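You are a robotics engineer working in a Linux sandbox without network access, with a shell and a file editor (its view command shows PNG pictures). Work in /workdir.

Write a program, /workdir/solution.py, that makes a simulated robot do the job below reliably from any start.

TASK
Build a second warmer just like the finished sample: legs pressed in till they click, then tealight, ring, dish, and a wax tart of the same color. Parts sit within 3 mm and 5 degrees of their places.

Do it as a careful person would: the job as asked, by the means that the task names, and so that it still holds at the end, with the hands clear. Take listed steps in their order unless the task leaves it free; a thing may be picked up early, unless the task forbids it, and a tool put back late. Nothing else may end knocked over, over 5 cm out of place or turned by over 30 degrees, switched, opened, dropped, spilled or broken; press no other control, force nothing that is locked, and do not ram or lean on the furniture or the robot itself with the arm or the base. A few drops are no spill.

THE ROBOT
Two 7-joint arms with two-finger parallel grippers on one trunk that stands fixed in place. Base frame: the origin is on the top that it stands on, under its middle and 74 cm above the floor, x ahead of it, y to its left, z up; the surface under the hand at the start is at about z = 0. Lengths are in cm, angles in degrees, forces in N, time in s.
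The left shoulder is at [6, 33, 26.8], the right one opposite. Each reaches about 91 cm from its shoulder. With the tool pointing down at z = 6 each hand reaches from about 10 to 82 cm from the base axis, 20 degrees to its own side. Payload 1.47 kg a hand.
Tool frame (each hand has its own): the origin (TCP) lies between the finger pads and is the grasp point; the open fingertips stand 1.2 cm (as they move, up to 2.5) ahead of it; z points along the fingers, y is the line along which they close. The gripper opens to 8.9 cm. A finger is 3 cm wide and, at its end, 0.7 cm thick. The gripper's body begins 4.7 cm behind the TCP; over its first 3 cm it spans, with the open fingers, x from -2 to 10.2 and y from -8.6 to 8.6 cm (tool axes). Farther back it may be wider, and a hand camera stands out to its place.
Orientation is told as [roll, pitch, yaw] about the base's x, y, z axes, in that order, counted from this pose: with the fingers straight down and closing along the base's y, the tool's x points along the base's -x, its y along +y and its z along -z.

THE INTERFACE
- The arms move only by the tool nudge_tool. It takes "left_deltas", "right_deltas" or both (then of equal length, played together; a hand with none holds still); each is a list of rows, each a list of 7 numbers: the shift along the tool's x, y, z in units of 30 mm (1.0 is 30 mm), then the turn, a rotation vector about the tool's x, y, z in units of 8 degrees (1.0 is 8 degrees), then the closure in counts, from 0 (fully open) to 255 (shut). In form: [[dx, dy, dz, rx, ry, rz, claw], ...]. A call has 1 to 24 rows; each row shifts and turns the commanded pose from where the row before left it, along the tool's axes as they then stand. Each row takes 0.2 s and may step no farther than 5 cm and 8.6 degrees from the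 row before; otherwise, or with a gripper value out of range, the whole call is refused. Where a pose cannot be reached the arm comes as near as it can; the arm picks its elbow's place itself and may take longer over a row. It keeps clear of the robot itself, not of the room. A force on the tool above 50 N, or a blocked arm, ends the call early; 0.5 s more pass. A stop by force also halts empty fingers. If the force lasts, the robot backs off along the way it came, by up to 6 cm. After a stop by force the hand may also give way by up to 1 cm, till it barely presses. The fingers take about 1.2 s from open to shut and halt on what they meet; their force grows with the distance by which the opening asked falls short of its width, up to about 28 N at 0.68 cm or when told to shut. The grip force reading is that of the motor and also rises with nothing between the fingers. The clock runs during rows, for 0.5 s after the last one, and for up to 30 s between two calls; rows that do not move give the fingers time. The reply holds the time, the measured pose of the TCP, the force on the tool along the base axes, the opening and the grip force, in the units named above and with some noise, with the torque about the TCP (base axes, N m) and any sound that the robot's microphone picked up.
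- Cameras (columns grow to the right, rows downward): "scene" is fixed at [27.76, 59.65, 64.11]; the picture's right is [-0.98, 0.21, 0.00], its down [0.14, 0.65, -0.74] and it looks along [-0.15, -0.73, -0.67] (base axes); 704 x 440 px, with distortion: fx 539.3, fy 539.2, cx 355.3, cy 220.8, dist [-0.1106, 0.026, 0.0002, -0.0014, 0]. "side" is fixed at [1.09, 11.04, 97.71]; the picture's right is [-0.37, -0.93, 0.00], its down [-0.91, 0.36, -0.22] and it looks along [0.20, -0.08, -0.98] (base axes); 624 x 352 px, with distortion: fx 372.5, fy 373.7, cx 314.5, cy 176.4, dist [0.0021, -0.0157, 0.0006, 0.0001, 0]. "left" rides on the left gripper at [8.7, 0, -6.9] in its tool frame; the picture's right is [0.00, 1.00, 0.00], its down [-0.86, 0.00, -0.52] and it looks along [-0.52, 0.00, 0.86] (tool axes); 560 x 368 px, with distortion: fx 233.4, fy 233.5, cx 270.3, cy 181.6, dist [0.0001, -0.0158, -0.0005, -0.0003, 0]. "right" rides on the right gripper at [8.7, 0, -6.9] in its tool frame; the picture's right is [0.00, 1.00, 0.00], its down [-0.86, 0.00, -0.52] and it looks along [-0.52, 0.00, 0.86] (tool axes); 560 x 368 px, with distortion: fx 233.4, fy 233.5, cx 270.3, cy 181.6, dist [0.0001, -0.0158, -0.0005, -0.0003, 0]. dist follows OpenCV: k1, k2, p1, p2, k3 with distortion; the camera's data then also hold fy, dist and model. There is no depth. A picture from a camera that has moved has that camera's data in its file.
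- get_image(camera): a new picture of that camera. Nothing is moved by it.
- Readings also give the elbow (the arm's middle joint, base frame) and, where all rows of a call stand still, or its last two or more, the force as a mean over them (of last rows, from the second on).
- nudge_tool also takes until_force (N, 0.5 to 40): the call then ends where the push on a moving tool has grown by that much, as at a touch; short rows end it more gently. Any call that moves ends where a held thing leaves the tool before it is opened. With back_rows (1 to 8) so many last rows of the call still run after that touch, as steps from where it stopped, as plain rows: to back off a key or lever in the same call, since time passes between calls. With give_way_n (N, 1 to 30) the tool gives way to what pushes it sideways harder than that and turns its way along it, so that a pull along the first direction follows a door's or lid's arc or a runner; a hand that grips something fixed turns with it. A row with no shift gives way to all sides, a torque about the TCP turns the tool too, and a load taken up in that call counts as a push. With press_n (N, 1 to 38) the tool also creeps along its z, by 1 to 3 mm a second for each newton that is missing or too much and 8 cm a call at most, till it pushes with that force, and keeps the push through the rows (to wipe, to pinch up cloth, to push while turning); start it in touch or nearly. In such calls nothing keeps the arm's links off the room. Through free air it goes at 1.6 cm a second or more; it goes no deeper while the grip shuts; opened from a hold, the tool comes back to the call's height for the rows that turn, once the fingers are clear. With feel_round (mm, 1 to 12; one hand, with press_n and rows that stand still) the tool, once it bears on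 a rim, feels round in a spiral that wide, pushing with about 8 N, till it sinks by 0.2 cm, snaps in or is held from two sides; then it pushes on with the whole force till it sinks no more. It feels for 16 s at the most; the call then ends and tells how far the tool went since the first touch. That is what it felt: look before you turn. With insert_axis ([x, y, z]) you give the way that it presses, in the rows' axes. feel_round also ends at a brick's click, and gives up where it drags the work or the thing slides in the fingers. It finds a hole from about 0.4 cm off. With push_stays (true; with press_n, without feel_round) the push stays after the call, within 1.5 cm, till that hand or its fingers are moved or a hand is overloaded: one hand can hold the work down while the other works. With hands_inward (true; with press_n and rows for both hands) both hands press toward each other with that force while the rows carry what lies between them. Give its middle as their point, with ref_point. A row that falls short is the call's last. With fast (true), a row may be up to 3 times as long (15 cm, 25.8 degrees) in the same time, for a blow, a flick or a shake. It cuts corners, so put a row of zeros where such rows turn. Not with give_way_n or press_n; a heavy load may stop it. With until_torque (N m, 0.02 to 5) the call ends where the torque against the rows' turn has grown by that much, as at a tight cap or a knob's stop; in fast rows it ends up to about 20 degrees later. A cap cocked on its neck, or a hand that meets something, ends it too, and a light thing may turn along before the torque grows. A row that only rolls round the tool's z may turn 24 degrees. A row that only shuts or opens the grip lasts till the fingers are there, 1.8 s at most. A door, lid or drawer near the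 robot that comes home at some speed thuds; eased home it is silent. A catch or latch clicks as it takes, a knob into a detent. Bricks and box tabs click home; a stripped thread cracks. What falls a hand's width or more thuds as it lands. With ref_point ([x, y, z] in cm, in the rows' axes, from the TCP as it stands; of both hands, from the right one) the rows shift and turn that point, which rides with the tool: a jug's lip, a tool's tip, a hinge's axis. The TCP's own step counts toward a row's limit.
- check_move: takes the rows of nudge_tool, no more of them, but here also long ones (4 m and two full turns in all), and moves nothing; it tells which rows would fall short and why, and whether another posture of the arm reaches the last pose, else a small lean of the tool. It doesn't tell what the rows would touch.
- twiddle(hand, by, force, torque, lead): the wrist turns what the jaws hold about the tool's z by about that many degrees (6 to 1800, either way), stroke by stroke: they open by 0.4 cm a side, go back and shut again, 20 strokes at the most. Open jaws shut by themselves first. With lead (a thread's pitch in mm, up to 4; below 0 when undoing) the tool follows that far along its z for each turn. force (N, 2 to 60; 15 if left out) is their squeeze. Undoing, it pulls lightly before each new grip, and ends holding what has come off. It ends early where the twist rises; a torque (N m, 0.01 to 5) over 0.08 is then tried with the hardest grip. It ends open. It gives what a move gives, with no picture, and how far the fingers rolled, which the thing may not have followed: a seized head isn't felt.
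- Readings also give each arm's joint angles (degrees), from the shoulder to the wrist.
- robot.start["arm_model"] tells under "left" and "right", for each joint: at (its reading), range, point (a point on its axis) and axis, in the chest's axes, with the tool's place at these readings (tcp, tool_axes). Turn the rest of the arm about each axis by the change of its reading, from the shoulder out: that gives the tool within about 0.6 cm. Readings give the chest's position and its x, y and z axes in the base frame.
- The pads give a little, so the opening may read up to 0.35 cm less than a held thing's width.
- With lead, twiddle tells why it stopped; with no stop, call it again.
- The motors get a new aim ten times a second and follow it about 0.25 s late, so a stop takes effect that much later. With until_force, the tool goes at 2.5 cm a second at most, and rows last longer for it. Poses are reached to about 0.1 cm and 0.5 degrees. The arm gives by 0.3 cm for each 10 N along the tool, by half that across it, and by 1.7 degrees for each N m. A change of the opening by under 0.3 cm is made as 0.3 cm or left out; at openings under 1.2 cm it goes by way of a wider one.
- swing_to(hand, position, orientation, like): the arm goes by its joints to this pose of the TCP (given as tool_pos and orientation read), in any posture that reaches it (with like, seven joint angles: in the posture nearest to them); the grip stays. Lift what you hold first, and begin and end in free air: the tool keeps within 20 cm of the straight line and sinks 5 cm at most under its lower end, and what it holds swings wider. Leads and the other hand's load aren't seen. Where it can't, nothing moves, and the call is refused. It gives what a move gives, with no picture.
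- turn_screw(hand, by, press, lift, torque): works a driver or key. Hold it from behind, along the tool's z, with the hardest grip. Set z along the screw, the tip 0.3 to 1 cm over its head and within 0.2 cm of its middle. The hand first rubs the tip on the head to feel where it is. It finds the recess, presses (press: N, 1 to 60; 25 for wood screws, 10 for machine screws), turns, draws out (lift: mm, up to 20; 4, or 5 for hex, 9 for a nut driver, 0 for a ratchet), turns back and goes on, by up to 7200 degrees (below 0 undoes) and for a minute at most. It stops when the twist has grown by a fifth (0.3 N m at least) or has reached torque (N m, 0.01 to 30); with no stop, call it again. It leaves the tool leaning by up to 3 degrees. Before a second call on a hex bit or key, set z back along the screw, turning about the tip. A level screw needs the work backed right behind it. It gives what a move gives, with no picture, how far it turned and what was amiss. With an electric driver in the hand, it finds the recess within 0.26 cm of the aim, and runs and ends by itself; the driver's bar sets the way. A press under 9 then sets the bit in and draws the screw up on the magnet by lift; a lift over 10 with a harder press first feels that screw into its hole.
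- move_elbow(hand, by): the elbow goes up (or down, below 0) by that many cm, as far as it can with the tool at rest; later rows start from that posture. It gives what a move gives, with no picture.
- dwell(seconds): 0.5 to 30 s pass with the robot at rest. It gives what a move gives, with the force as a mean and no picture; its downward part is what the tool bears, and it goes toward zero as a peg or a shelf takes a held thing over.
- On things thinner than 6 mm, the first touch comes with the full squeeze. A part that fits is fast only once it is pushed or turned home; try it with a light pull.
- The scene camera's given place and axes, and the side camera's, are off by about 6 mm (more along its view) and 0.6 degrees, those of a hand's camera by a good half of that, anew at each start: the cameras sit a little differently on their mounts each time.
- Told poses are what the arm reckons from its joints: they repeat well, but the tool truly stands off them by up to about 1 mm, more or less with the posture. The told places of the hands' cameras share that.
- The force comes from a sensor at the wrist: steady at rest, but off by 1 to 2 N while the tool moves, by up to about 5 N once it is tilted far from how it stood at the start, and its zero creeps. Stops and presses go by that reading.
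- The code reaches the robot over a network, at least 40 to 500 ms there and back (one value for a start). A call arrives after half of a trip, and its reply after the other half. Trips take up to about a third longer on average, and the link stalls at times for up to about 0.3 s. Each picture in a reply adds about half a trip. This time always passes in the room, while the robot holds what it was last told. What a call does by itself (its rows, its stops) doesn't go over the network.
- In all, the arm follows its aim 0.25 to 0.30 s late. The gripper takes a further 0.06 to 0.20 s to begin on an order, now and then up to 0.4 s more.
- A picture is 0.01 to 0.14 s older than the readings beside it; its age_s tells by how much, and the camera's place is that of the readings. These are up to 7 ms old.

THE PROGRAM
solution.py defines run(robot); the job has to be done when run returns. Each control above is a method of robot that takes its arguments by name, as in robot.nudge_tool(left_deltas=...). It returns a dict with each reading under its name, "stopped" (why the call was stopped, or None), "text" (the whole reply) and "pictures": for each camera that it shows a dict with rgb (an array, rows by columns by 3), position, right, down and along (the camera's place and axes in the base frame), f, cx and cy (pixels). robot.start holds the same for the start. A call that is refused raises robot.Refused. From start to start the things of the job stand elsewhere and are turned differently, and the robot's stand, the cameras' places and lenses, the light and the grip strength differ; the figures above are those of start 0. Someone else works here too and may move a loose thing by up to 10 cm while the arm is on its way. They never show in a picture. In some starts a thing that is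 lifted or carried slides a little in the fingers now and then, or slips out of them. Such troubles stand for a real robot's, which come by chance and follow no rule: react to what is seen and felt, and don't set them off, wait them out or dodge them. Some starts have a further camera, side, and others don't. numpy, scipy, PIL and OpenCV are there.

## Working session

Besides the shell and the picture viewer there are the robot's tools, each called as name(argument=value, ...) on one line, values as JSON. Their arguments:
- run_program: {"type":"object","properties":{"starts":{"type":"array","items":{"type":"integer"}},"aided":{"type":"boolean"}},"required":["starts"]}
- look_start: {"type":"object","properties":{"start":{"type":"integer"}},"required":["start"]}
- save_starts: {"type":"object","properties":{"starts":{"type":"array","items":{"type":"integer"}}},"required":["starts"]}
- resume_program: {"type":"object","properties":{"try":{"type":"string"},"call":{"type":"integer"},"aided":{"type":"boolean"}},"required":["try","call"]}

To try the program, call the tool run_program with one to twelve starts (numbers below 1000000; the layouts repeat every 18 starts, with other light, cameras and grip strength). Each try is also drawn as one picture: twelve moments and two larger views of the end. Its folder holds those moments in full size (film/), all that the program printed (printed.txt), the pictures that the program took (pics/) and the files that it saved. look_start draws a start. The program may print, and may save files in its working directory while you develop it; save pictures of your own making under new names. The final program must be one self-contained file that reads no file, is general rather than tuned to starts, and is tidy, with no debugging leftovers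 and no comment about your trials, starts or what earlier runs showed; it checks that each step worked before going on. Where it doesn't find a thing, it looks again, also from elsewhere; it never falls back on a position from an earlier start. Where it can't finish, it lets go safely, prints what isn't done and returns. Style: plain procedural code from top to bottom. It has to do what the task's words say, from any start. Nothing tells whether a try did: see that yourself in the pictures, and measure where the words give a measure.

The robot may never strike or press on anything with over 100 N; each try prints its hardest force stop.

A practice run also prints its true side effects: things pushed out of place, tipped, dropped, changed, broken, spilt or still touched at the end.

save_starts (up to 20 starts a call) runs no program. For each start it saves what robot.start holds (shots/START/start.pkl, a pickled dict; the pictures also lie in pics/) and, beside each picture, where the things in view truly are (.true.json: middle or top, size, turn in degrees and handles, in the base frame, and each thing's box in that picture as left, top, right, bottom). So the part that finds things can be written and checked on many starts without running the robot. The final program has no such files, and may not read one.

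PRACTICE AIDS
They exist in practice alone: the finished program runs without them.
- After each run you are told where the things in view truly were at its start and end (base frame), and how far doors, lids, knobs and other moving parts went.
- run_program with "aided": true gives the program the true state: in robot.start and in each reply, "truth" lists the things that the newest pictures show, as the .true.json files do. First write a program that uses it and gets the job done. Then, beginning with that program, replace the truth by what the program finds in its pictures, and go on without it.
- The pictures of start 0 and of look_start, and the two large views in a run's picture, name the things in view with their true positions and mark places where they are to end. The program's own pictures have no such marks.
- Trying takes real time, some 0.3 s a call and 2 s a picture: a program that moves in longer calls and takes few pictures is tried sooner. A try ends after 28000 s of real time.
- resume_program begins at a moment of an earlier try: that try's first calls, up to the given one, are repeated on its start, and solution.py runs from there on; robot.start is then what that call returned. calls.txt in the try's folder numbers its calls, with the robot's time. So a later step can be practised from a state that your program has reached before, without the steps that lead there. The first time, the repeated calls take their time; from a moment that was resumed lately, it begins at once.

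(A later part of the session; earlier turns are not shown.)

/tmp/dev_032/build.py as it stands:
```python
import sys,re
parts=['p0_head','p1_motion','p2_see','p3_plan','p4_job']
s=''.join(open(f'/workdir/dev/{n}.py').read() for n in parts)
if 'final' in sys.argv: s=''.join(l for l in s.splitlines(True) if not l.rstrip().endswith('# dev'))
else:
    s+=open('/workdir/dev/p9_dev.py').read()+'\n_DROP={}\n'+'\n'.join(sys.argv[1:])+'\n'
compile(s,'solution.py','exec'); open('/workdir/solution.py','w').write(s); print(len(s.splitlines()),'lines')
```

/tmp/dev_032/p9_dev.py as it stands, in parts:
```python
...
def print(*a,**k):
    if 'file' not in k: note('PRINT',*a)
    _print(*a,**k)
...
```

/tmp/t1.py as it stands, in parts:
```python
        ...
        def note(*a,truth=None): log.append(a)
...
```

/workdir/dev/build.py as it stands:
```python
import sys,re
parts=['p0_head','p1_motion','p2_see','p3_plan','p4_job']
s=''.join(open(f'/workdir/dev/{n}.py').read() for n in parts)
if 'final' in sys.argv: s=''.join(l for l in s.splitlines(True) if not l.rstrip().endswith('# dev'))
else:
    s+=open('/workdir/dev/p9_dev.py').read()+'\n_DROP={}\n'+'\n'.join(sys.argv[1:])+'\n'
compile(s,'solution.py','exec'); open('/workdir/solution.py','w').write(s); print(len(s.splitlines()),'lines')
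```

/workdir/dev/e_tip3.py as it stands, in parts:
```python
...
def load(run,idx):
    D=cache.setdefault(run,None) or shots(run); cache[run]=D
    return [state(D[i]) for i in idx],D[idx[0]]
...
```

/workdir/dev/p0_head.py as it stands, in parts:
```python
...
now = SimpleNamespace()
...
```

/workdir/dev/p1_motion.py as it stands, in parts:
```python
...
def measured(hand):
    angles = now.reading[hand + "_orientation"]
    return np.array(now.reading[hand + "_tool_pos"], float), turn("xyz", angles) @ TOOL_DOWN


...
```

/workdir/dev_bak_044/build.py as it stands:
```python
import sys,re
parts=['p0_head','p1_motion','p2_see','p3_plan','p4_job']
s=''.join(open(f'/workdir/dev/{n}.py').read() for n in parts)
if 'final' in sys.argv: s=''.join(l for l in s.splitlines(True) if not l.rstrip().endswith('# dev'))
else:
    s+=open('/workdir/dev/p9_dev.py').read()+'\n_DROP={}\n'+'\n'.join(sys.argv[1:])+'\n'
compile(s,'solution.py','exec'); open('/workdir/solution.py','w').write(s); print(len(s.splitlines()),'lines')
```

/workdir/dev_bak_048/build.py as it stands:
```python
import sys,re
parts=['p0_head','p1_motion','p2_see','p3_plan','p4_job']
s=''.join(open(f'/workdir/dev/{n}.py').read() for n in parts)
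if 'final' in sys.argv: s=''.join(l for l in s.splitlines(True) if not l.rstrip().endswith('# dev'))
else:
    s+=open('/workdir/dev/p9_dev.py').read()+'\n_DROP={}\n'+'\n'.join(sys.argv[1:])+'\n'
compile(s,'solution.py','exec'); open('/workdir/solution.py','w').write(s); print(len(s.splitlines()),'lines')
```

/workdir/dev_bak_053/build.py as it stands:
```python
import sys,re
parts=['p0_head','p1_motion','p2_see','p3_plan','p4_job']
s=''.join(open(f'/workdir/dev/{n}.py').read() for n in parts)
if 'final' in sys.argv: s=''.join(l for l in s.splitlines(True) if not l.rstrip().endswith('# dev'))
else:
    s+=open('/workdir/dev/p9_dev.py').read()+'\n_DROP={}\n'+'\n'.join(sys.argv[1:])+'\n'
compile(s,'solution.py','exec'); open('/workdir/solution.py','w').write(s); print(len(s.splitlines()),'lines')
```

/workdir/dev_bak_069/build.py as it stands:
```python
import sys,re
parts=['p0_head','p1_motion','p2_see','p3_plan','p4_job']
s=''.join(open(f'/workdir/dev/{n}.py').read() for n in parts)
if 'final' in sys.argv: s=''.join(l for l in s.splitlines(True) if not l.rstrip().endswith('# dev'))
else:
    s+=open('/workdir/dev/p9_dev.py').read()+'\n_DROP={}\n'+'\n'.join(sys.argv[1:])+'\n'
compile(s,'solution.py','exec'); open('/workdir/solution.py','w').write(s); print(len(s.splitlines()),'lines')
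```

```bash
cd /workdir && python3 dev/build.py final && awk 'length>120 {print FILENAME": "FNR": "length}' solution.py; grep -n "note(\|# dev\|open(\|pickle\|truth\|_ = \|swell" solution.py; python3 -m pyflakes solution.py 2>&1 | head; python3 - <<'E'
import ast,re
s=open('/workdir/solution.py').read(); t=ast.parse(s)
names=[n.name for n in t.body if isinstance(n,(ast.FunctionDef,ast.ClassDef))]+[x.id for n in t.body if isinstance(n,ast.Assign) for tg in n.targets for x in ast.walk(tg) if isinstance(x,ast.Name)]
print('unused',[n for n in names if len(re.findall(r'\b'+n+r'\b',s))<2])
import builtins
defined=set(names)|set(dir(builtins))|{a.asname or a.name for n in t.body if isinstance(n,(ast.Import,ast.ImportFrom)) for a in n.names}
for f in t.body:
    if isinstance(f,ast.FunctionDef):
        loc={x.id for x in ast.walk(f) if isinstance(x,ast.Name) and isinstance(x.ctx,ast.Store)}|{a.arg for x in ast.walk(f) if isinstance(x,ast.arguments) for a in x.args+x.kwonlyargs+[y for y in (x.vararg,x.kwarg) if y]}|{x.name for x in ast.walk(f) if isinstance(x,(ast.FunctionDef,ast.ExceptHandler))}
        used={x.id for x in ast.walk(f) if isinstance(x,ast.Name) and isinstance(x.ctx,ast.Load)}
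        bad=used-loc-defined
        un={x.id for x in ast.walk(f) if isinstance(x,ast.Name) and isinstance(x.ctx,ast.Store)}-used-{'_'}
        if bad or un: print(f.name,'undefined',bad,'unused',un)
print(sorted(set(re.findall(r'now\.(\w+)',s))))
E
sed -n '/^def is_seated/,/^def install_leg/p;/^def install(/,/^def center_tart/p' solution.py
```

```text
1945 lines
python3.13: No module named pyflakes
unused []
['aim', 'base', 'bulk', 'calibrated', 'claw', 'clicked', 'drops', 'failures', 'filled', 'load', 'lost', 'misses', 'mount', 'on_warmer', 'overview', 'parked', 'parking', 'placed', 'reading', 'robot', 'sample', 'searched', 'shaken', 'sightings', 'spares', 'standing', 'surveys', 'vacated', 'wax']
def is_seated(kind, pose):
    """Whether a part at this pose is on its seat.  The tart's place in the dish is seen to at the end."""
    seat = seat_pose(kind)[0]
    return kind == "tart" or (gap(pose[0], seat) < 0.3 and pose[0][2] < seat[2] + 0.35 and tilt_of(pose) < 5)


def look_at_seat(kind, way=None):
    """A picture of the part's seat, from this way or any, with the warmer measured anew."""
    top = seat_pose(kind)[0] + PARTS[kind].height * UP
    picture = look_at(top, 22, HANDS, effort if way is None else from_side(top, heading(way)))
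    now.placed.append(kind)
    measure_work(picture)
    now.placed.pop()
    if now.lost:
        find_work()
    return picture


def sits_right(kind):
    """Whether one look shows the part on its seat."""
    picture = look_at_seat(kind)
    quality, pose = fit(EDGES[kind], [picture], [seat_pose(kind)], (0.3, 0.3, 0.1, 5, 5, 3 * (kind == "ring")))
    return quality > 0.45 and is_seated(kind, pose)


def recognize_on_warmer(kind, pictures):
    """The pose of a part that is on its seat, lies askew on the warmer or leans on it, or None."""
    guesses = [chain(now.base, (radius * heading(way) + height * UP, spin(np.radians(tilt) * heading(way + 90))))
               for radius, height, tilt in PERCHES[kind] for way in range(0, 360, 30 if radius else 360)]
    spread, fitter = (1, 1, 0.6, 8, 8, 10 * (kind == "ring")), fit_any_turn if kind == "ring" else fit
    quality, pose = fitter(EDGES[kind], pictures, [seat_pose(kind), *guesses], spread)
    return pose if quality > 0.45 else None


def install_leg(count):
def install(kind):
    """Put a part on its seat and look whether it sits right.  In doubt, or where it was not felt
    into its seat, it is looked at from all round; one that lies askew is slid in or taken back."""
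    felt_in = not now.on_warmer
    if felt_in:
        set_on_seat(fetch(kind)[2])
    if not (felt_in and sits_right(kind)):
        pose = recognize_on_warmer(kind, [look_at_seat(kind, way) for way in (0, 120, 240)])
        if not pose:
            now.on_warmer = False
            now.sightings[kind].append(now.base[0])
            raise Setback(f"the {kind} is not on the warmer")
        if not is_seated(kind, pose):
            way = (now.base[0] - pose[0]) * [1, 1, 0]
            if kind == "tealight" and np.linalg.norm(way) < 1.5:
                slide(place(pose, PARTS[kind].height * UP) + unit(UP - pose[1][:, 2]) + 0.2 * UP, 1.3 * way)
            else:
                take_back(kind, pose)
            raise Setback(f"the {kind} did not sit right")
    now.placed.append(kind)
    now.on_warmer = now.shaken = False


def stack_up_to(kind):
    """Go on until this part sits right.  After a drop onto the warmer, the part below is looked at again."""
    if now.shaken and now.placed and not now.on_warmer:
        if now.load:
            set_down()
        now.placed.pop()
        now.on_warmer, now.shaken = True, False
    while kind not in now.placed:
        install(STACK[len(now.placed)])


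def slide(top, way):
    """Slide a part on the warmer a little, with the shut fingertips resting on this point of its top."""
    balls, legs, hover, choices = obstacles(without=top), np.array(leg_balls()), 14.0 - top[2], []
    for hand, yaw in product(HANDS, range(0, 360, 15)):
        tool = top + tip_length(0) * UP, tool_axes(yaw)
        room = min(clearance((tool[0] + shift, tool[1]), 0, legs) for shift in (4 * UP, way - 0.5 * UP))
        choices.append((hazard(hand, tool, 0, balls) + effort(hand, tool) + 6 * max(0, 0.3 - room), hand, tool))
    for _, hand, tool in shortlist(choices):
        if go_to(hand, raised(tool, hover), [raised(tool, -0.8)]):
            set_opening(hand, 0)
            lower(hand, raised(tool, -0.5), 2, 1.2)
            if now.reading["stopped"]:
                play(hand, [[0, 0, 0, 0, 0, 0, now.claw[hand]]] * 3, press_n=2.5)
                now.aim[hand] = measured(hand)
                move(hand, [(now.aim[hand][0] + way, now.aim[hand][1])], 0.06, press_n=2.5)
                now.aim[hand] = measured(hand)
            move(hand, [raised(now.aim[hand], hover + 1)], 1.0)
            set_opening(hand, 5.0)
            return
    out_of_reach("no hand can reach into the warmer")


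def center_tart():
```

run_program(starts=[192,193,194,195,196,197,198,199,200,201,202,203])

```text
start 192: the program ran to its end; ended at 650 s after 429 calls; force stops 0; side effects: none; picture: runs/073_start192/film.png
truly, at the start (base frame, cm): warmer base middle [16.9, -15.2, 1.2], turned 12.0 degrees; tall tealight middle [21.3, 2.8, 1.1], turned 84.0 degrees; warmer ring middle [22.6, -30.3, 1.1], turned 53.0 degrees; warmer dish middle [14.9, -49.0, 1.3], turned 7.0 degrees; pink wax tart middle [54.4, -6.0, 0.9], turned -179.0 degrees; brass leg middle [32.6, 4.2, 5.9], turned -73.0 degrees; brass leg middle [34.1, -0.6, 5.9], turned -73.0 degrees; brass leg middle [35.6, -5.3, 5.9], turned -73.0 degrees; sample warmer middle [45.0, -17.0, 7.7], turned -90.0 degrees; leg block middle [34.1, -0.6, 1.0], turned -73.0 degrees; ring rest middle [26.5, -32.0, 0.5], turned -90.0 degrees; green wax tart middle [34.0, -42.0, 0.9], turned -90.0 degrees; leaflet middle [55.6, -55.0, 13.3], turned 90.0 degrees
truly, at the end (base frame, cm): warmer base middle [16.9, -15.3, 1.2], turned 12.0 degrees; tall tealight middle [17.0, -15.3, 2.7], turned 135.0 degrees; warmer ring middle [17.0, -15.3, 10.0], turned 12.0 degrees; warmer dish middle [16.9, -15.3, 10.1], turned 170.0 degrees; pink wax tart middle [16.9, -15.2, 10.2], turned 120.0 degrees; brass leg middle [16.1, -11.7, 6.3], turned -75.0 degrees; brass leg middle [14.2, -17.7, 6.3], turned -91.0 degrees; brass leg middle [20.3, -16.4, 6.3], turned -75.0 degrees
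Setback: the fingers did not close on the tealight.
Setback: the fingers did not get round the ring.
The warmer is built.

start 193: the program ran to its end; ended at 492 s after 362 calls; force stops 0; side effects: none; picture: runs/073_start193/film.png
truly, at the start (base frame, cm): warmer base middle [17.0, -2.4, 1.2], turned 124.0 degrees; tall tealight middle [27.6, 11.8, 1.1], turned 169.0 degrees; warmer ring middle [20.9, -23.3, 1.4], turned 92.0 degrees; warmer dish middle [24.2, -38.7, 1.3], turned 100.0 degrees; pink wax tart middle [21.3, -13.5, 0.9], turned -163.0 degrees; brass leg middle [42.0, 14.0, 5.9], turned -93.0 degrees; brass leg middle [41.7, 9.0, 5.9], turned -93.0 degrees; brass leg middle [41.4, 4.0, 5.9], turned -93.0 degrees; leg block middle [41.7, 9.0, 1.0], turned -93.0 degrees; sample warmer middle [45.0, -7.0, 7.7], turned -90.0 degrees; leaflet middle [55.6, -45.0, 13.3], turned 90.0 degrees
truly, at the end (base frame, cm): warmer base middle [13.0, -10.7, 1.2], turned 124.0 degrees; tall tealight middle [13.1, -10.6, 2.7], turned -162.0 degrees; warmer ring middle [13.1, -10.6, 10.0], turned 124.0 degrees; warmer dish middle [13.1, -10.7, 10.1], turned 26.0 degrees; pink wax tart middle [13.2, -10.6, 10.2], turned 126.0 degrees; brass leg middle [16.3, -12.3, 6.3], turned -65.0 degrees; brass leg middle [12.8, -7.1, 6.3], turned -88.0 degrees; brass leg middle [10.1, -12.7, 6.3], turned -134.0 degrees
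Setback: the views of the base do not agree.
The warmer is built.

start 194: the program ran to its end; ended at 549 s after 387 calls; force stops 0; side effects: none; picture: runs/073_start194/film.png
truly, at the start (base frame, cm): warmer base middle [22.2, -2.1, 1.2], turned -156.0 degrees; tall tealight middle [15.3, 9.6, 1.1], turned 96.0 degrees; warmer ring middle [21.9, -25.1, 1.4], turned 17.0 degrees; warmer dish middle [25.3, -44.4, 1.3], turned -142.0 degrees; pink wax tart middle [43.1, 7.1, 0.9], turned 33.0 degrees; brass leg middle [34.0, 19.1, 5.9], turned -129.0 degrees; brass leg middle [30.8, 15.3, 5.9], turned -129.0 degrees; brass leg middle [27.7, 11.4, 5.9], turned -129.0 degrees; sample warmer middle [45.0, -7.0, 7.7], turned -90.0 degrees; leg block middle [30.8, 15.3, 1.0], turned -129.0 degrees; green wax tart middle [34.0, -32.0, 0.9], turned -90.0 degrees; leaflet middle [55.6, -45.0, 13.3], turned 90.0 degrees; ring rest middle [19.8, -25.1, 0.5], turned -111.0 degrees; carousel turntable middle [73.0, -17.0, 10.3], turned 90.0 degrees; teal party t-shirt middle [76.4, 28.0, 0.2], its own corners (two of the hem, then the upper outer ends) [[99.5, 44.7, 0.2], [99.5, 11.4, 0.2], [64.9, 2.8, 0.3], [64.9, 53.2, 0.3]], the middle of its top edge [56.1, 28.0, 0.2], 100% lying open
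truly, at the end (base frame, cm): warmer base middle [22.2, -2.1, 1.2], turned -157.0 degrees; tall tealight middle [22.2, -2.2, 2.7], turned 119.0 degrees; warmer ring middle [22.2, -2.2, 10.0], turned 23.0 degrees; warmer dish middle [22.1, -2.1, 10.1], turned -54.0 degrees; pink wax tart middle [22.2, -2.0, 10.2], turned 21.0 degrees; brass leg middle [23.7, -5.4, 6.3], turned -80.0 degrees; brass leg middle [24.4, 0.8, 6.3], turned -136.0 degrees; brass leg middle [18.7, -1.7, 6.3], turned -121.0 degrees
Setback: the ring slipped out of the fingers.
The warmer is built.

start 195: the program ran to its end; ended at 546 s after 408 calls; force stops 0; side effects: none; picture: runs/073_start195/film.png
truly, at the start (base frame, cm): warmer base middle [19.8, -20.5, 1.2], turned 8.0 degrees; tall tealight middle [11.6, 13.3, 1.1], turned -83.0 degrees; warmer ring middle [28.4, -36.2, 1.1], turned -18.0 degrees; warmer dish middle [20.3, -58.5, 1.3], turned -158.0 degrees; pink wax tart middle [6.5, -6.3, 0.9], turned 123.0 degrees; brass leg middle [21.9, 3.1, 5.9], turned -100.0 degrees; brass leg middle [21.0, -1.8, 5.9], turned -100.0 degrees; brass leg middle [20.1, -6.8, 5.9], turned -100.0 degrees; leaflet middle [50.6, -60.0, 13.3], turned 90.0 degrees; sample warmer middle [40.0, -22.0, 7.7], turned -90.0 degrees; leg block middle [21.0, -1.8, 1.0], turned -100.0 degrees; green wax tart middle [29.0, -47.0, 0.9], turned -90.0 degrees; ring rest middle [33.4, -35.6, 0.5], turned -67.0 degrees
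truly, at the end (base frame, cm): warmer base middle [19.9, -20.4, 1.2], turned 7.0 degrees; tall tealight middle [19.9, -20.4, 2.7], turned -79.0 degrees; warmer ring middle [19.9, -20.4, 10.0], turned 7.0 degrees; warmer dish middle [19.9, -20.5, 10.1], turned 0.0 degrees; pink wax tart middle [19.8, -20.3, 10.2], turned -159.0 degrees; brass leg middle [19.4, -16.9, 6.3], turned -117.0 degrees; brass leg middle [17.0, -22.6, 6.3], turned -17.0 degrees; brass leg middle [23.2, -21.8, 6.3], turned 158.0 degrees
Setback: the fingers did not close on the tealight.
Setback: the fingers did not close on the ring.
The warmer is built.

start 196: the program ran to its end; ended at 608 s after 396 calls; force stops 0; side effects: none; picture: runs/073_start196/film.png
truly, at the start (base frame, cm): warmer base middle [16.9, -11.5, 1.2], turned -58.0 degrees; tall tealight middle [24.3, 11.5, 1.1], turned -87.0 degrees; warmer ring middle [24.9, -32.5, 1.4], turned 163.0 degrees; warmer dish middle [22.9, -53.0, 1.3], turned 150.0 degrees; pink wax tart middle [44.2, -2.5, 0.9], turned 167.0 degrees; brass leg middle [30.2, -2.2, 5.9], turned -82.0 degrees; brass leg middle [30.9, -7.2, 5.9], turned -82.0 degrees; brass leg middle [31.6, -12.1, 5.9], turned -82.0 degrees; leaflet middle [55.6, -55.0, 13.3], turned 90.0 degrees; green wax tart middle [34.0, -42.0, 0.9], turned -90.0 degrees; sample warmer middle [45.0, -17.0, 7.7], turned -90.0 degrees; leg block middle [30.9, -7.2, 1.0], turned -82.0 degrees; ring rest middle [21.9, -34.5, 0.5], turned -108.0 degrees; teal party t-shirt middle [76.4, 18.0, 0.2], its own corners (two of the hem, then the upper outer ends) [[99.5, 34.7, 0.2], [99.5, 1.4, 0.2], [64.9, -7.2, 0.3], [64.9, 43.2, 0.3]], the middle of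 its top edge [56.1, 18.0, 0.2], 100% lying open; carousel turntable middle [73.0, -27.0, 10.3], turned 90.0 degrees; cream chime candle middle [74.0, -70.7, 5.8], turned 90.0 degrees
truly, at the end (base frame, cm): warmer base middle [16.9, -11.5, 1.2], turned -58.0 degrees; tall tealight middle [16.8, -11.5, 2.7], turned -136.0 degrees; warmer ring middle [16.9, -11.5, 10.0], turned -178.0 degrees; warmer dish middle [17.0, -11.4, 10.1], turned -134.0 degrees; pink wax tart middle [17.0, -11.5, 10.2], turned 165.0 degrees; brass leg middle [13.7, -9.8, 6.3], turned 10.0 degrees; brass leg middle [17.0, -15.1, 6.3], turned -166.0 degrees; brass leg middle [19.9, -9.6, 6.3], turned -66.0 degrees
Setback: the leg slipped out of the fingers.
The warmer is built.

start 197: the program ran to its end; ended at 490 s after 336 calls; force stops 0; side effects: none; picture: runs/073_start197/film.png
truly, at the start (base frame, cm): warmer base middle [28.4, -33.0, 1.2], turned -178.0 degrees; tall tealight middle [14.5, -17.5, 1.1], turned -173.0 degrees; warmer ring middle [62.5, -52.3, 0.4], turned 156.0 degrees; warmer dish middle [38.2, -52.1, 1.3], turned -168.0 degrees; pink wax tart middle [29.9, 3.1, 0.9], turned 136.0 degrees; brass leg middle [29.6, -16.0, 5.9], turned -39.0 degrees; brass leg middle [33.5, -19.2, 5.9], turned -39.0 degrees; brass leg middle [37.4, -22.3, 5.9], turned -39.0 degrees; sample warmer middle [50.9, -15.6, 7.7], turned -45.0 degrees; ring rest middle [48.4, -39.3, 0.5], turned -45.0 degrees; leg block middle [33.5, -19.2, 1.0], turned -39.0 degrees; green wax tart middle [60.8, -41.0, 0.9], turned -45.0 degrees
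truly, at the end (base frame, cm): warmer base middle [28.4, -33.0, 1.2], turned -178.0 degrees; tall tealight middle [28.5, -33.1, 2.7], turned 158.0 degrees; warmer ring middle [28.5, -33.0, 10.0], turned -58.0 degrees; warmer dish middle [28.6, -33.0, 10.1], turned -105.0 degrees; pink wax tart middle [28.4, -33.0, 10.2], turned 34.0 degrees; brass leg middle [28.5, -36.6, 6.3], turned 22.0 degrees; brass leg middle [25.3, -31.3, 6.3], turned -112.0 degrees; brass leg middle [31.5, -31.1, 6.3], turned -9.0 degrees
The warmer is built.

start 198: the program ran to its end; ended at 510 s after 355 calls; force stops 0; side effects: none; picture: runs/073_start198/film.png
truly, at the start (base frame, cm): warmer base middle [24.7, -0.1, 1.2], turned -92.0 degrees; tall tealight middle [10.3, 1.0, 1.1], turned -114.0 degrees; warmer ring middle [31.0, -15.9, 0.4], turned 140.0 degrees; warmer dish middle [19.8, -37.2, 1.3], turned -32.0 degrees; pink wax tart middle [18.0, 19.6, 0.9], turned -168.0 degrees; brass leg middle [42.2, 18.3, 5.9], turned -115.0 degrees; brass leg middle [40.2, 13.8, 5.9], turned -115.0 degrees; brass leg middle [38.1, 9.3, 5.9], turned -115.0 degrees; sample warmer middle [40.0, -2.0, 7.7], turned -90.0 degrees; leg block middle [40.2, 13.8, 1.0], turned -115.0 degrees; ring rest middle [21.5, -17.0, 0.5], turned -90.0 degrees; green wax tart middle [29.0, -27.0, 0.9], turned -90.0 degrees; carousel turntable middle [68.0, -12.0, 10.3], turned 90.0 degrees; leaflet middle [50.6, -40.0, 13.3], turned 90.0 degrees; teal party t-shirt middle [71.4, 33.0, 0.2], its own corners (two of the hem, then the upper outer ends) [[94.5, 49.7, 0.2], [94.5, 16.4, 0.2], [59.9, 7.8, 0.3], [59.9, 58.2, 0.3]], the middle of its top edge [51.1, 33.0, 0.2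], 100% lying open
truly, at the end (base frame, cm): warmer base middle [24.7, -0.1, 1.2], turned -92.0 degrees; tall tealight middle [24.7, -0.1, 2.7], turned 17.0 degrees; warmer ring middle [24.7, -0.1, 10.0], turned 28.0 degrees; warmer dish middle [24.8, -0.2, 10.1], turned -108.0 degrees; pink wax tart middle [24.8, -0.1, 10.2], turned -125.0 degrees; brass leg middle [28.3, -0.2, 6.3], turned -42.0 degrees; brass leg middle [22.8, -3.1, 6.3], turned -116.0 degrees; brass leg middle [23.0, 3.1, 6.3], turned -146.0 degrees
Setback: the fingers did not close on the tealight.
The warmer is built.

start 199: the program ran to its end; ended at 654 s after 434 calls; force stops 0; side effects: none; picture: runs/073_start199/film.png
truly, at the start (base frame, cm): warmer base middle [18.3, 2.1, 1.2], turned -124.0 degrees; tall tealight middle [32.1, 29.4, 1.1], turned -25.0 degrees; warmer ring middle [18.7, -15.7, 1.4], turned 92.0 degrees; warmer dish middle [21.6, -31.1, 1.3], turned -26.0 degrees; pink wax tart middle [11.8, 22.4, 0.9], turned 76.0 degrees; brass leg middle [40.3, 18.3, 5.9], turned -115.0 degrees; brass leg middle [38.2, 13.8, 5.9], turned -115.0 degrees; brass leg middle [36.0, 9.3, 5.9], turned -115.0 degrees; sample warmer middle [45.0, -2.0, 7.7], turned -90.0 degrees; leg block middle [38.2, 13.8, 1.0], turned -115.0 degrees; green wax tart middle [34.0, -27.0, 0.9], turned -90.0 degrees; ring rest middle [21.3, -16.6, 0.5], turned -90.0 degrees; leaflet middle [55.6, -40.0, 13.3], turned 90.0 degrees; carousel turntable middle [73.0, -12.0, 10.3], turned 90.0 degrees
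truly, at the end (base frame, cm): warmer base middle [18.3, 2.1, 1.2], turned -124.0 degrees; tall tealight middle [18.2, 2.1, 2.7], turned -36.0 degrees; warmer ring middle [18.2, 2.1, 10.0], turned -4.0 degrees; warmer dish middle [18.2, 2.2, 10.1], turned 94.0 degrees; pink wax tart middle [18.2, 2.1, 10.2], turned 161.0 degrees; brass leg middle [15.0, 0.5, 6.3], turned -104.0 degrees; brass leg middle [21.3, 0.1, 6.3], turned -22.0 degrees; brass leg middle [18.5, 5.7, 6.3], turned -104.0 degrees
Setback: the ring did not go into its seat.
The warmer is built.

start 200: the program ran to its end; ended at 668 s after 394 calls; force stops 0; side effects: none; picture: runs/073_start200/film.png
truly, at the start (base frame, cm): warmer base middle [16.4, 3.3, 1.2], turned -58.0 degrees; tall tealight middle [22.6, 36.2, 1.1], turned 14.0 degrees; warmer ring middle [37.1, -13.1, 0.4], turned -82.0 degrees; warmer dish middle [8.4, -15.3, 1.3], turned 156.0 degrees; pink wax tart middle [29.3, 20.9, 0.9], turned -52.0 degrees; brass leg middle [40.9, 23.6, 5.9], turned -87.0 degrees; brass leg middle [41.1, 18.6, 5.9], turned -87.0 degrees; brass leg middle [41.4, 13.6, 5.9], turned -87.0 degrees; sample warmer middle [45.0, 3.0, 7.7], turned -90.0 degrees; leg block middle [41.1, 18.6, 1.0], turned -87.0 degrees; green wax tart middle [34.0, -22.0, 0.9], turned -90.0 degrees; ring rest middle [26.5, -12.0, 0.5], turned -90.0 degrees; leaflet middle [55.6, -35.0, 13.3], turned 90.0 degrees; carousel turntable middle [73.0, -7.0, 10.3], turned 90.0 degrees
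truly, at the end (base frame, cm): warmer base middle [16.4, 3.3, 1.2], turned -57.0 degrees; tall tealight middle [16.4, 3.4, 2.7], turned -88.0 degrees; warmer ring middle [16.4, 3.4, 10.0], turned -177.0 degrees; warmer dish middle [16.5, 3.4, 10.1], turned 134.0 degrees; pink wax tart middle [16.5, 3.6, 10.2], turned -92.0 degrees; brass leg middle [13.2, 5.0, 6.3], turned -100.0 degrees; brass leg middle [16.6, -0.2, 6.3], turned -85.0 degrees; brass leg middle [19.4, 5.3, 6.3], turned -115.0 degrees
The warmer is built.

start 201: the program ran to its end; ended at 533 s after 292 calls; force stops 0; side effects: none; picture: runs/073_start201/film.png
truly, at the start (base frame, cm): warmer base middle [27.5, -9.9, 1.2], turned -90.0 degrees; tall tealight middle [12.2, -13.5, 1.1], turned 13.0 degrees; warmer ring middle [35.2, -26.4, 1.4], turned -135.0 degrees; warmer dish middle [6.5, -22.6, 1.3], turned -130.0 degrees; pink wax tart middle [20.5, 1.0, 0.9], turned -171.0 degrees; brass leg middle [37.5, 15.5, 5.9], turned -98.0 degrees; brass leg middle [36.8, 10.6, 5.9], turned -98.0 degrees; brass leg middle [36.1, 5.6, 5.9], turned -98.0 degrees; leg block middle [36.8, 10.6, 1.0], turned -98.0 degrees; sample warmer middle [45.0, -12.0, 7.7], turned -90.0 degrees; ring rest middle [30.6, -26.0, 0.5], turned -108.0 degrees; green wax tart middle [34.0, -37.0, 0.9], turned -90.0 degrees; leaflet middle [55.6, -50.0, 13.3], turned 90.0 degrees; teal party t-shirt middle [76.4, 23.0, 0.2], its own corners (two of the hem, then the upper outer ends) [[99.5, 39.7, 0.2], [99.5, 6.4, 0.2], [64.9, -2.2, 0.3], [64.9, 48.2, 0.3]], the middle of its top edge [56.1, 23.0, 0.2], 100% lying open; carousel turntable middle [73.0, -22.0, 10.3], turned 90.0 degrees
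truly, at the end (base frame, cm): 
Setback: the views of the base do not agree.
Setback: the views of the base do not agree.
Setback: the views of the base do not agree.
Setback: the views of the base do not agree.
Setback: the views of the base do not agree.
Setback: the views of the base do not agree.
Setback: the views of the base do not agree.
Setback: the views of the base do not agree.
Not done: finding the parts, leg 1, leg 2, leg 3, tealight, ring, dish, tart, centering the tart.

start 202: the program ran to its end; ended at 539 s after 350 calls; force stops 0; side effects: none; picture: runs/073_start202/film.png
truly, at the start (base frame, cm): warmer base middle [45.2, -37.7, 1.2], turned -5.0 degrees; tall tealight middle [22.0, -43.9, 1.1], turned -139.0 degrees; warmer ring middle [41.5, -55.6, 0.4], turned 140.0 degrees; warmer dish middle [53.6, -70.4, 1.3], turned 140.0 degrees; pink wax tart middle [39.1, -6.9, 0.9], turned 101.0 degrees; brass leg middle [24.3, -20.1, 5.9], turned -41.0 degrees; brass leg middle [28.1, -23.3, 5.9], turned -41.0 degrees; brass leg middle [31.9, -26.6, 5.9], turned -41.0 degrees; sample warmer middle [58.0, -22.6, 7.7], turned -45.0 degrees; ring rest middle [55.5, -46.3, 0.5], turned -45.0 degrees; leg block middle [28.1, -23.3, 1.0], turned -41.0 degrees; teal party t-shirt middle [55.4, 24.3, 0.2], its own corners (two of the hem, then the upper outer ends) [[60.0, 52.5, 0.2], [83.6, 28.9, 0.2], [65.1, -1.7, 0.3], [29.5, 34.0, 0.3]], the middle of its top edge [41.1, 10.0, 0.2], 100% lying open; green wax tart middle [67.9, -48.1, 0.9], turned -45.0 degrees
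truly, at the end (base frame, cm): warmer base middle [45.2, -37.6, 1.2], turned -6.0 degrees; tall tealight middle [45.2, -37.7, 2.7], turned -138.0 degrees; warmer ring middle [45.2, -37.6, 10.0], turned 115.0 degrees; warmer dish middle [45.1, -37.7, 10.1], turned 134.0 degrees; pink wax tart middle [45.1, -37.7, 10.2], turned 70.0 degrees; brass leg middle [45.5, -34.0, 6.3], turned -19.0 degrees; brass leg middle [41.9, -39.1, 6.3], turned -22.0 degrees; brass leg middle [48.1, -39.7, 6.3], turned -30.0 degrees
The warmer is built.

start 203: the program ran to its end; ended at 541 s after 370 calls; force stops 0; side effects: none; picture: runs/073_start203/film.png
truly, at the start (base frame, cm): warmer base middle [34.3, -32.7, 1.2], turned -53.0 degrees; tall tealight middle [15.3, -0.1, 1.1], turned 92.0 degrees; warmer ring middle [54.3, -61.9, 0.4], turned 153.0 degrees; warmer dish middle [41.7, -49.6, 1.3], turned 112.0 degrees; pink wax tart middle [17.8, -26.1, 0.9], turned 37.0 degrees; brass leg middle [22.9, -4.8, 5.9], turned -36.0 degrees; brass leg middle [26.9, -7.8, 5.9], turned -36.0 degrees; brass leg middle [31.0, -10.7, 5.9], turned -36.0 degrees; sample warmer middle [50.9, -15.6, 7.7], turned -45.0 degrees; leg block middle [26.9, -7.8, 1.0], turned -36.0 degrees; ring rest middle [48.4, -39.3, 0.5], turned -45.0 degrees; green wax tart middle [60.8, -41.0, 0.9], turned -45.0 degrees
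truly, at the end (base frame, cm): warmer base middle [34.3, -32.7, 1.2], turned -53.0 degrees; tall tealight middle [34.3, -32.7, 2.7], turned 70.0 degrees; warmer ring middle [34.4, -32.6, 10.0], turned -173.0 degrees; warmer dish middle [34.3, -32.6, 10.1], turned 177.0 degrees; pink wax tart middle [34.4, -32.5, 10.2], turned 76.0 degrees; brass leg middle [31.0, -31.3, 6.3], turned -123.0 degrees; brass leg middle [34.8, -36.3, 6.3], turned -23.0 degrees; brass leg middle [37.2, -30.5, 6.3], turned -42.0 degrees
Setback: the leg slipped out of the fingers.
The warmer is built.
```

View /workdir/runs/073_start201/film.png

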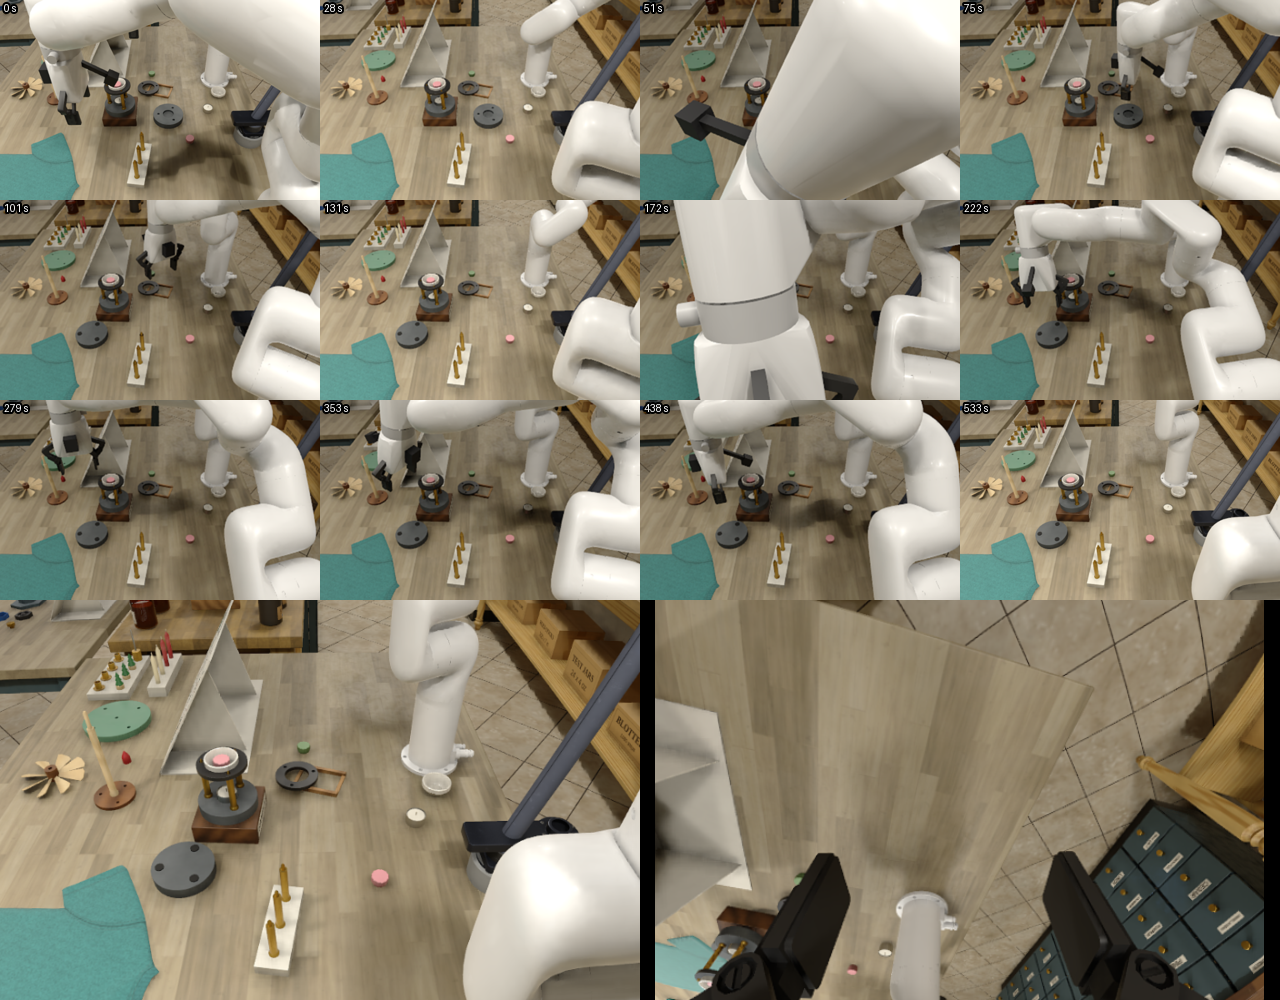

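```bash
cd /workdir && cp solution.py final_073.py; ls runs/073_start201 runs/073_start201/pics | head -60; grep -n "get_image" runs/073_start201/calls.txt | head -30; tail -25 runs/073_start200/calls.txt; ls runs/073_start200/pics | tail -8
```

```text
runs/073_start201:
calls.txt
film
film.png
pics
printed.txt
solution.py

runs/073_start201/pics:
000_left.json
000_left.png
000_right.json
000_right.png
000_scene.json
000_scene.png
000_side.json
000_side.png
013_right.json
013_right.png
018_right.json
018_right.png
022_right.json
022_right.png
027_right.json
027_right.png
039_left.json
039_left.png
044_left.json
044_left.png
048_left.json
048_left.png
053_left.json
053_left.png
059_left.json
059_left.png
065_left.json
065_left.png
071_left.json
071_left.png
077_left.json
077_left.png
083_left.json
083_left.png
090_left.json
090_left.png
103_right.json
103_right.png
108_right.json
108_right.png
112_right.json
112_right.png
117_right.json
117_right.png
122_right.json
122_right.png
132_left.json
132_left.png
137_left.json
137_left.png
141_left.json
11:11 15.4 s get_image
15:15 21.6 s get_image
19:19 25.1 s get_image
23:23 28.7 s get_image
32:32 46.0 s get_image
36:36 52.1 s get_image
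40:40 55.7 s get_image
44:44 59.4 s get_image
48:48 69.6 s get_image
53:53 77.1 s get_image
58:58 82.0 s get_image
63:63 87.9 s get_image
68:68 93.0 s get_image
74:74 101.5 s get_image
85:85 121.2 s get_image
89:89 124.5 s get_image
93:93 130.7 s get_image
97:97 134.3 s get_image
101:101 138.6 s get_image
110:110 154.3 s get_image
114:114 160.5 s get_image
118:118 164.3 s get_image
122:122 167.9 s get_image
127:127 180.2 s get_image
131:131 185.3 s get_image
135:135 192.8 s get_image
139:139 199.3 s get_image
143:143 210.2 s get_image
147:147 221.0 s get_image
154:154 234.6 s get_image
370 630.9 s nudge_tool
371 632.0 s nudge_tool
372 632.4 s get_image
373 633.8 s nudge_tool
374 635.1 s nudge_tool
375 636.4 s nudge_tool
376 641.1 s nudge_tool
377 642.5 s nudge_tool
378 643.8 s nudge_tool
379 645.5 s nudge_tool
380 646.9 s nudge_tool
381 647.7 s check_move
382 649.1 s nudge_tool
383 650.4 s nudge_tool
384 650.7 s get_image
385 651.9 s check_move
386 653.4 s nudge_tool
387 654.6 s nudge_tool
388 654.9 s get_image
389 656.6 s nudge_tool
390 658.3 s nudge_tool
391 658.7 s check_move
392 664.3 s nudge_tool
393 665.4 s nudge_tool
394 667.5 s move_elbow
409_left.json
409_left.png
418_left.json
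418_left.png
431_left.json
431_left.png
435_left.json
435_left.png
```

```bash
cd /workdir && ls runs/073_start201/film; sed -n 44,76p runs/073_start201/calls.txt | tr '\n' ';'; python3 - <<'E'
import cv2,json,numpy as np
d='/workdir/runs/073_start201/pics/'
ims=[]
for n in ('053','059','065','071','077','083','090'):
    im=cv2.imread(d+n+'_left.png'); j=json.load(open(d+n+'_left.json'))
    print(n,{k:v for k,v in j.items() if k in('position','along','t','age_s')})
    cv2.putText(im,n,(5,25),0,0.9,(0,0,255),2); ims.append(im)
ims=ims[1:]
cv2.imwrite('/tmp/v201.png',np.vstack([np.hstack(ims[:3]),np.hstack(ims[3:6])]))
E
```

```text
00_0s.png
01_28s.png
02_51s.png
03_75s.png
04_101s.png
05_131s.png
06_172s.png
07_222s.png
08_279s.png
09_353s.png
10_438s.png
11_533s.png
44 59.4 s get_image;45 63.9 s check_move;46 68.7 s nudge_tool;47 69.5 s nudge_tool;48 69.6 s get_image;49 70.1 s check_move;50 70.2 s check_move;51 74.7 s nudge_tool;52 77.0 s nudge_tool;53 77.1 s get_image;54 77.7 s check_move;55 77.8 s check_move;56 81.0 s nudge_tool;57 81.9 s nudge_tool;58 82.0 s get_image;59 82.5 s check_move;60 82.6 s check_move;61 85.4 s nudge_tool;62 87.8 s nudge_tool;63 87.9 s get_image;64 88.3 s check_move;65 88.5 s check_move;66 92.1 s nudge_tool;67 92.9 s nudge_tool;68 93.0 s get_image;69 94.1 s nudge_tool;70 95.5 s nudge_tool;71 96.1 s check_move;72 100.5 s nudge_tool;73 101.4 s nudge_tool;74 101.5 s get_image;75 102.4 s check_move;76 102.5 s check_move;053 {'position': [30.01, 54.79, 47.96], 'along': [-0.0019, -0.1091, -0.9941], 'age_s': 0.034}
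059 {'position': [34.35, -21.47, 25.36], 'along': [-0.2565, 0.449, -0.856], 'age_s': 0.027}
065 {'position': [19.09, -8.29, 16.87], 'along': [0.5003, -0.131, -0.8559], 'age_s': 0.021}
071 {'position': [24.31, -22.42, 22.91], 'along': [0.133, 0.4974, -0.8573], 'age_s': 0.031}
077 {'position': [35.02, -14.83, 16.91], 'along': [-0.4424, 0.2569, -0.8592], 'age_s': 0.05}
083 {'position': [30.66, 1.39, 22.92], 'along': [-0.1348, -0.4961, -0.8578], 'age_s': 0.023}
090 {'position': [34.22, -22.05, 25.15], 'along': [-0.2607, 0.45, -0.8541], 'age_s': 0.023}
```

View /tmp/v201.png

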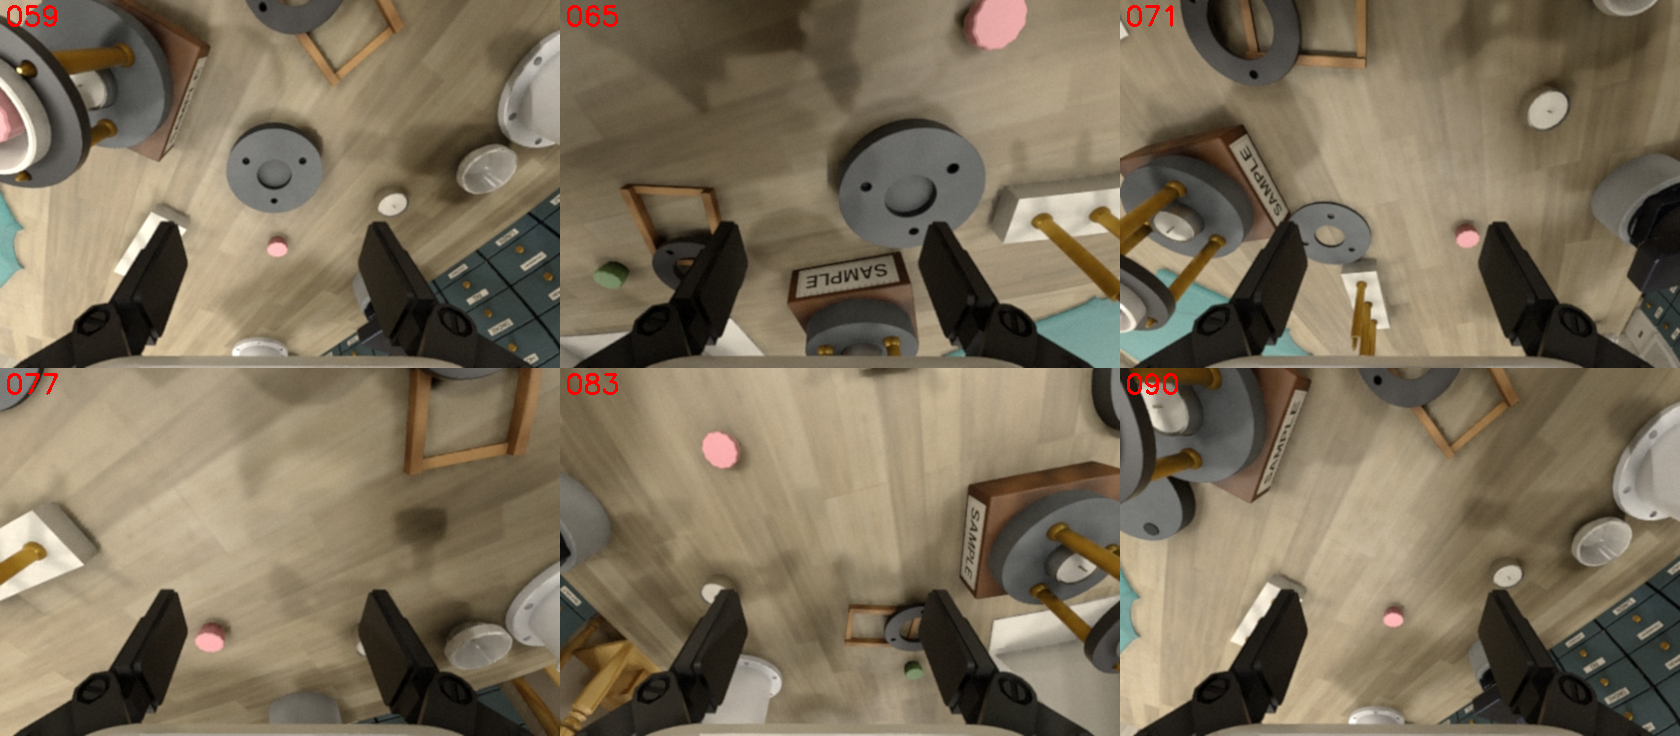

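```bash
cd /workdir && cat > /tmp/x201.py <<'E'
_tp=take_picture
def take_picture(hand):
    p=_tp(hand)
    for cam in ('scene',):
        ts=[t for t in (now.robot.get_image(camera=cam).get('truth') or []) if t['name']=='warmer base'] if len(_shots)>8 else []
        if ts: note('BASE',np.array(ts[0]['centre']),'tilt',ts[0]['tilt'],'tcp',measured(hand)[0])
    if len(_shots)>13: raise KeyboardInterrupt
    return p
_run1=run
def run(robot):
    try: _run1(robot)
    except KeyboardInterrupt: pass
E
python3 dev/build.py "$(cat /tmp/x201.py)"
```

```text
2053 lines
```

run_program(starts=[201], aided=true)

```text
start 201: the program ran to its end; ended at 113 s after 83 calls; force stops 0; side effects: none; picture: runs/074_start201/film.png
truly, at the start (base frame, cm): warmer base middle [27.5, -9.9, 1.2], turned -90.0 degrees; tall tealight middle [12.2, -13.5, 1.1], turned 13.0 degrees; warmer ring middle [35.2, -26.4, 1.4], turned -135.0 degrees; warmer dish middle [6.5, -22.6, 1.3], turned -130.0 degrees; pink wax tart middle [20.5, 1.0, 0.9], turned -171.0 degrees; brass leg middle [37.5, 15.5, 5.9], turned -98.0 degrees; brass leg middle [36.8, 10.6, 5.9], turned -98.0 degrees; brass leg middle [36.1, 5.6, 5.9], turned -98.0 degrees; leg block middle [36.8, 10.6, 1.0], turned -98.0 degrees; sample warmer middle [45.0, -12.0, 7.7], turned -90.0 degrees; ring rest middle [30.6, -26.0, 0.5], turned -108.0 degrees; green wax tart middle [34.0, -37.0, 0.9], turned -90.0 degrees; leaflet middle [55.6, -50.0, 13.3], turned 90.0 degrees; teal party t-shirt middle [76.4, 23.0, 0.2], its own corners (two of the hem, then the upper outer ends) [[99.5, 39.7, 0.2], [99.5, 6.4, 0.2], [64.9, -2.2, 0.3], [64.9, 48.2, 0.3]], the middle of its top edge [56.1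, 23.0, 0.2], 100% lying open; carousel turntable middle [73.0, -22.0, 10.3], turned 90.0 degrees
truly, at the end (base frame, cm): warmer base middle [27.5, -9.9, 1.2], turned -90.0 degrees; tall tealight middle [12.2, -13.5, 1.1], turned 13.0 degrees; warmer ring middle [35.2, -26.4, 1.4], turned -135.0 degrees; warmer dish middle [6.5, -22.6, 1.3], turned -130.0 degrees; pink wax tart middle [20.5, 1.0, 0.9], turned -171.0 degrees; brass leg middle [37.5, 15.5, 5.9], turned -98.0 degrees; brass leg middle [36.8, 10.6, 5.9], turned -98.0 degrees; brass leg middle [36.1, 5.6, 5.9], turned -98.0 degrees; sample warmer middle [45.0, -12.0, 7.7], turned -90.0 degrees; ring rest middle [30.6, -26.0, 0.5], turned -108.0 degrees; leg block middle [36.8, 10.6, 1.0], turned -98.0 degrees; green wax tart middle [34.0, -37.0, 0.9], turned -90.0 degrees
```

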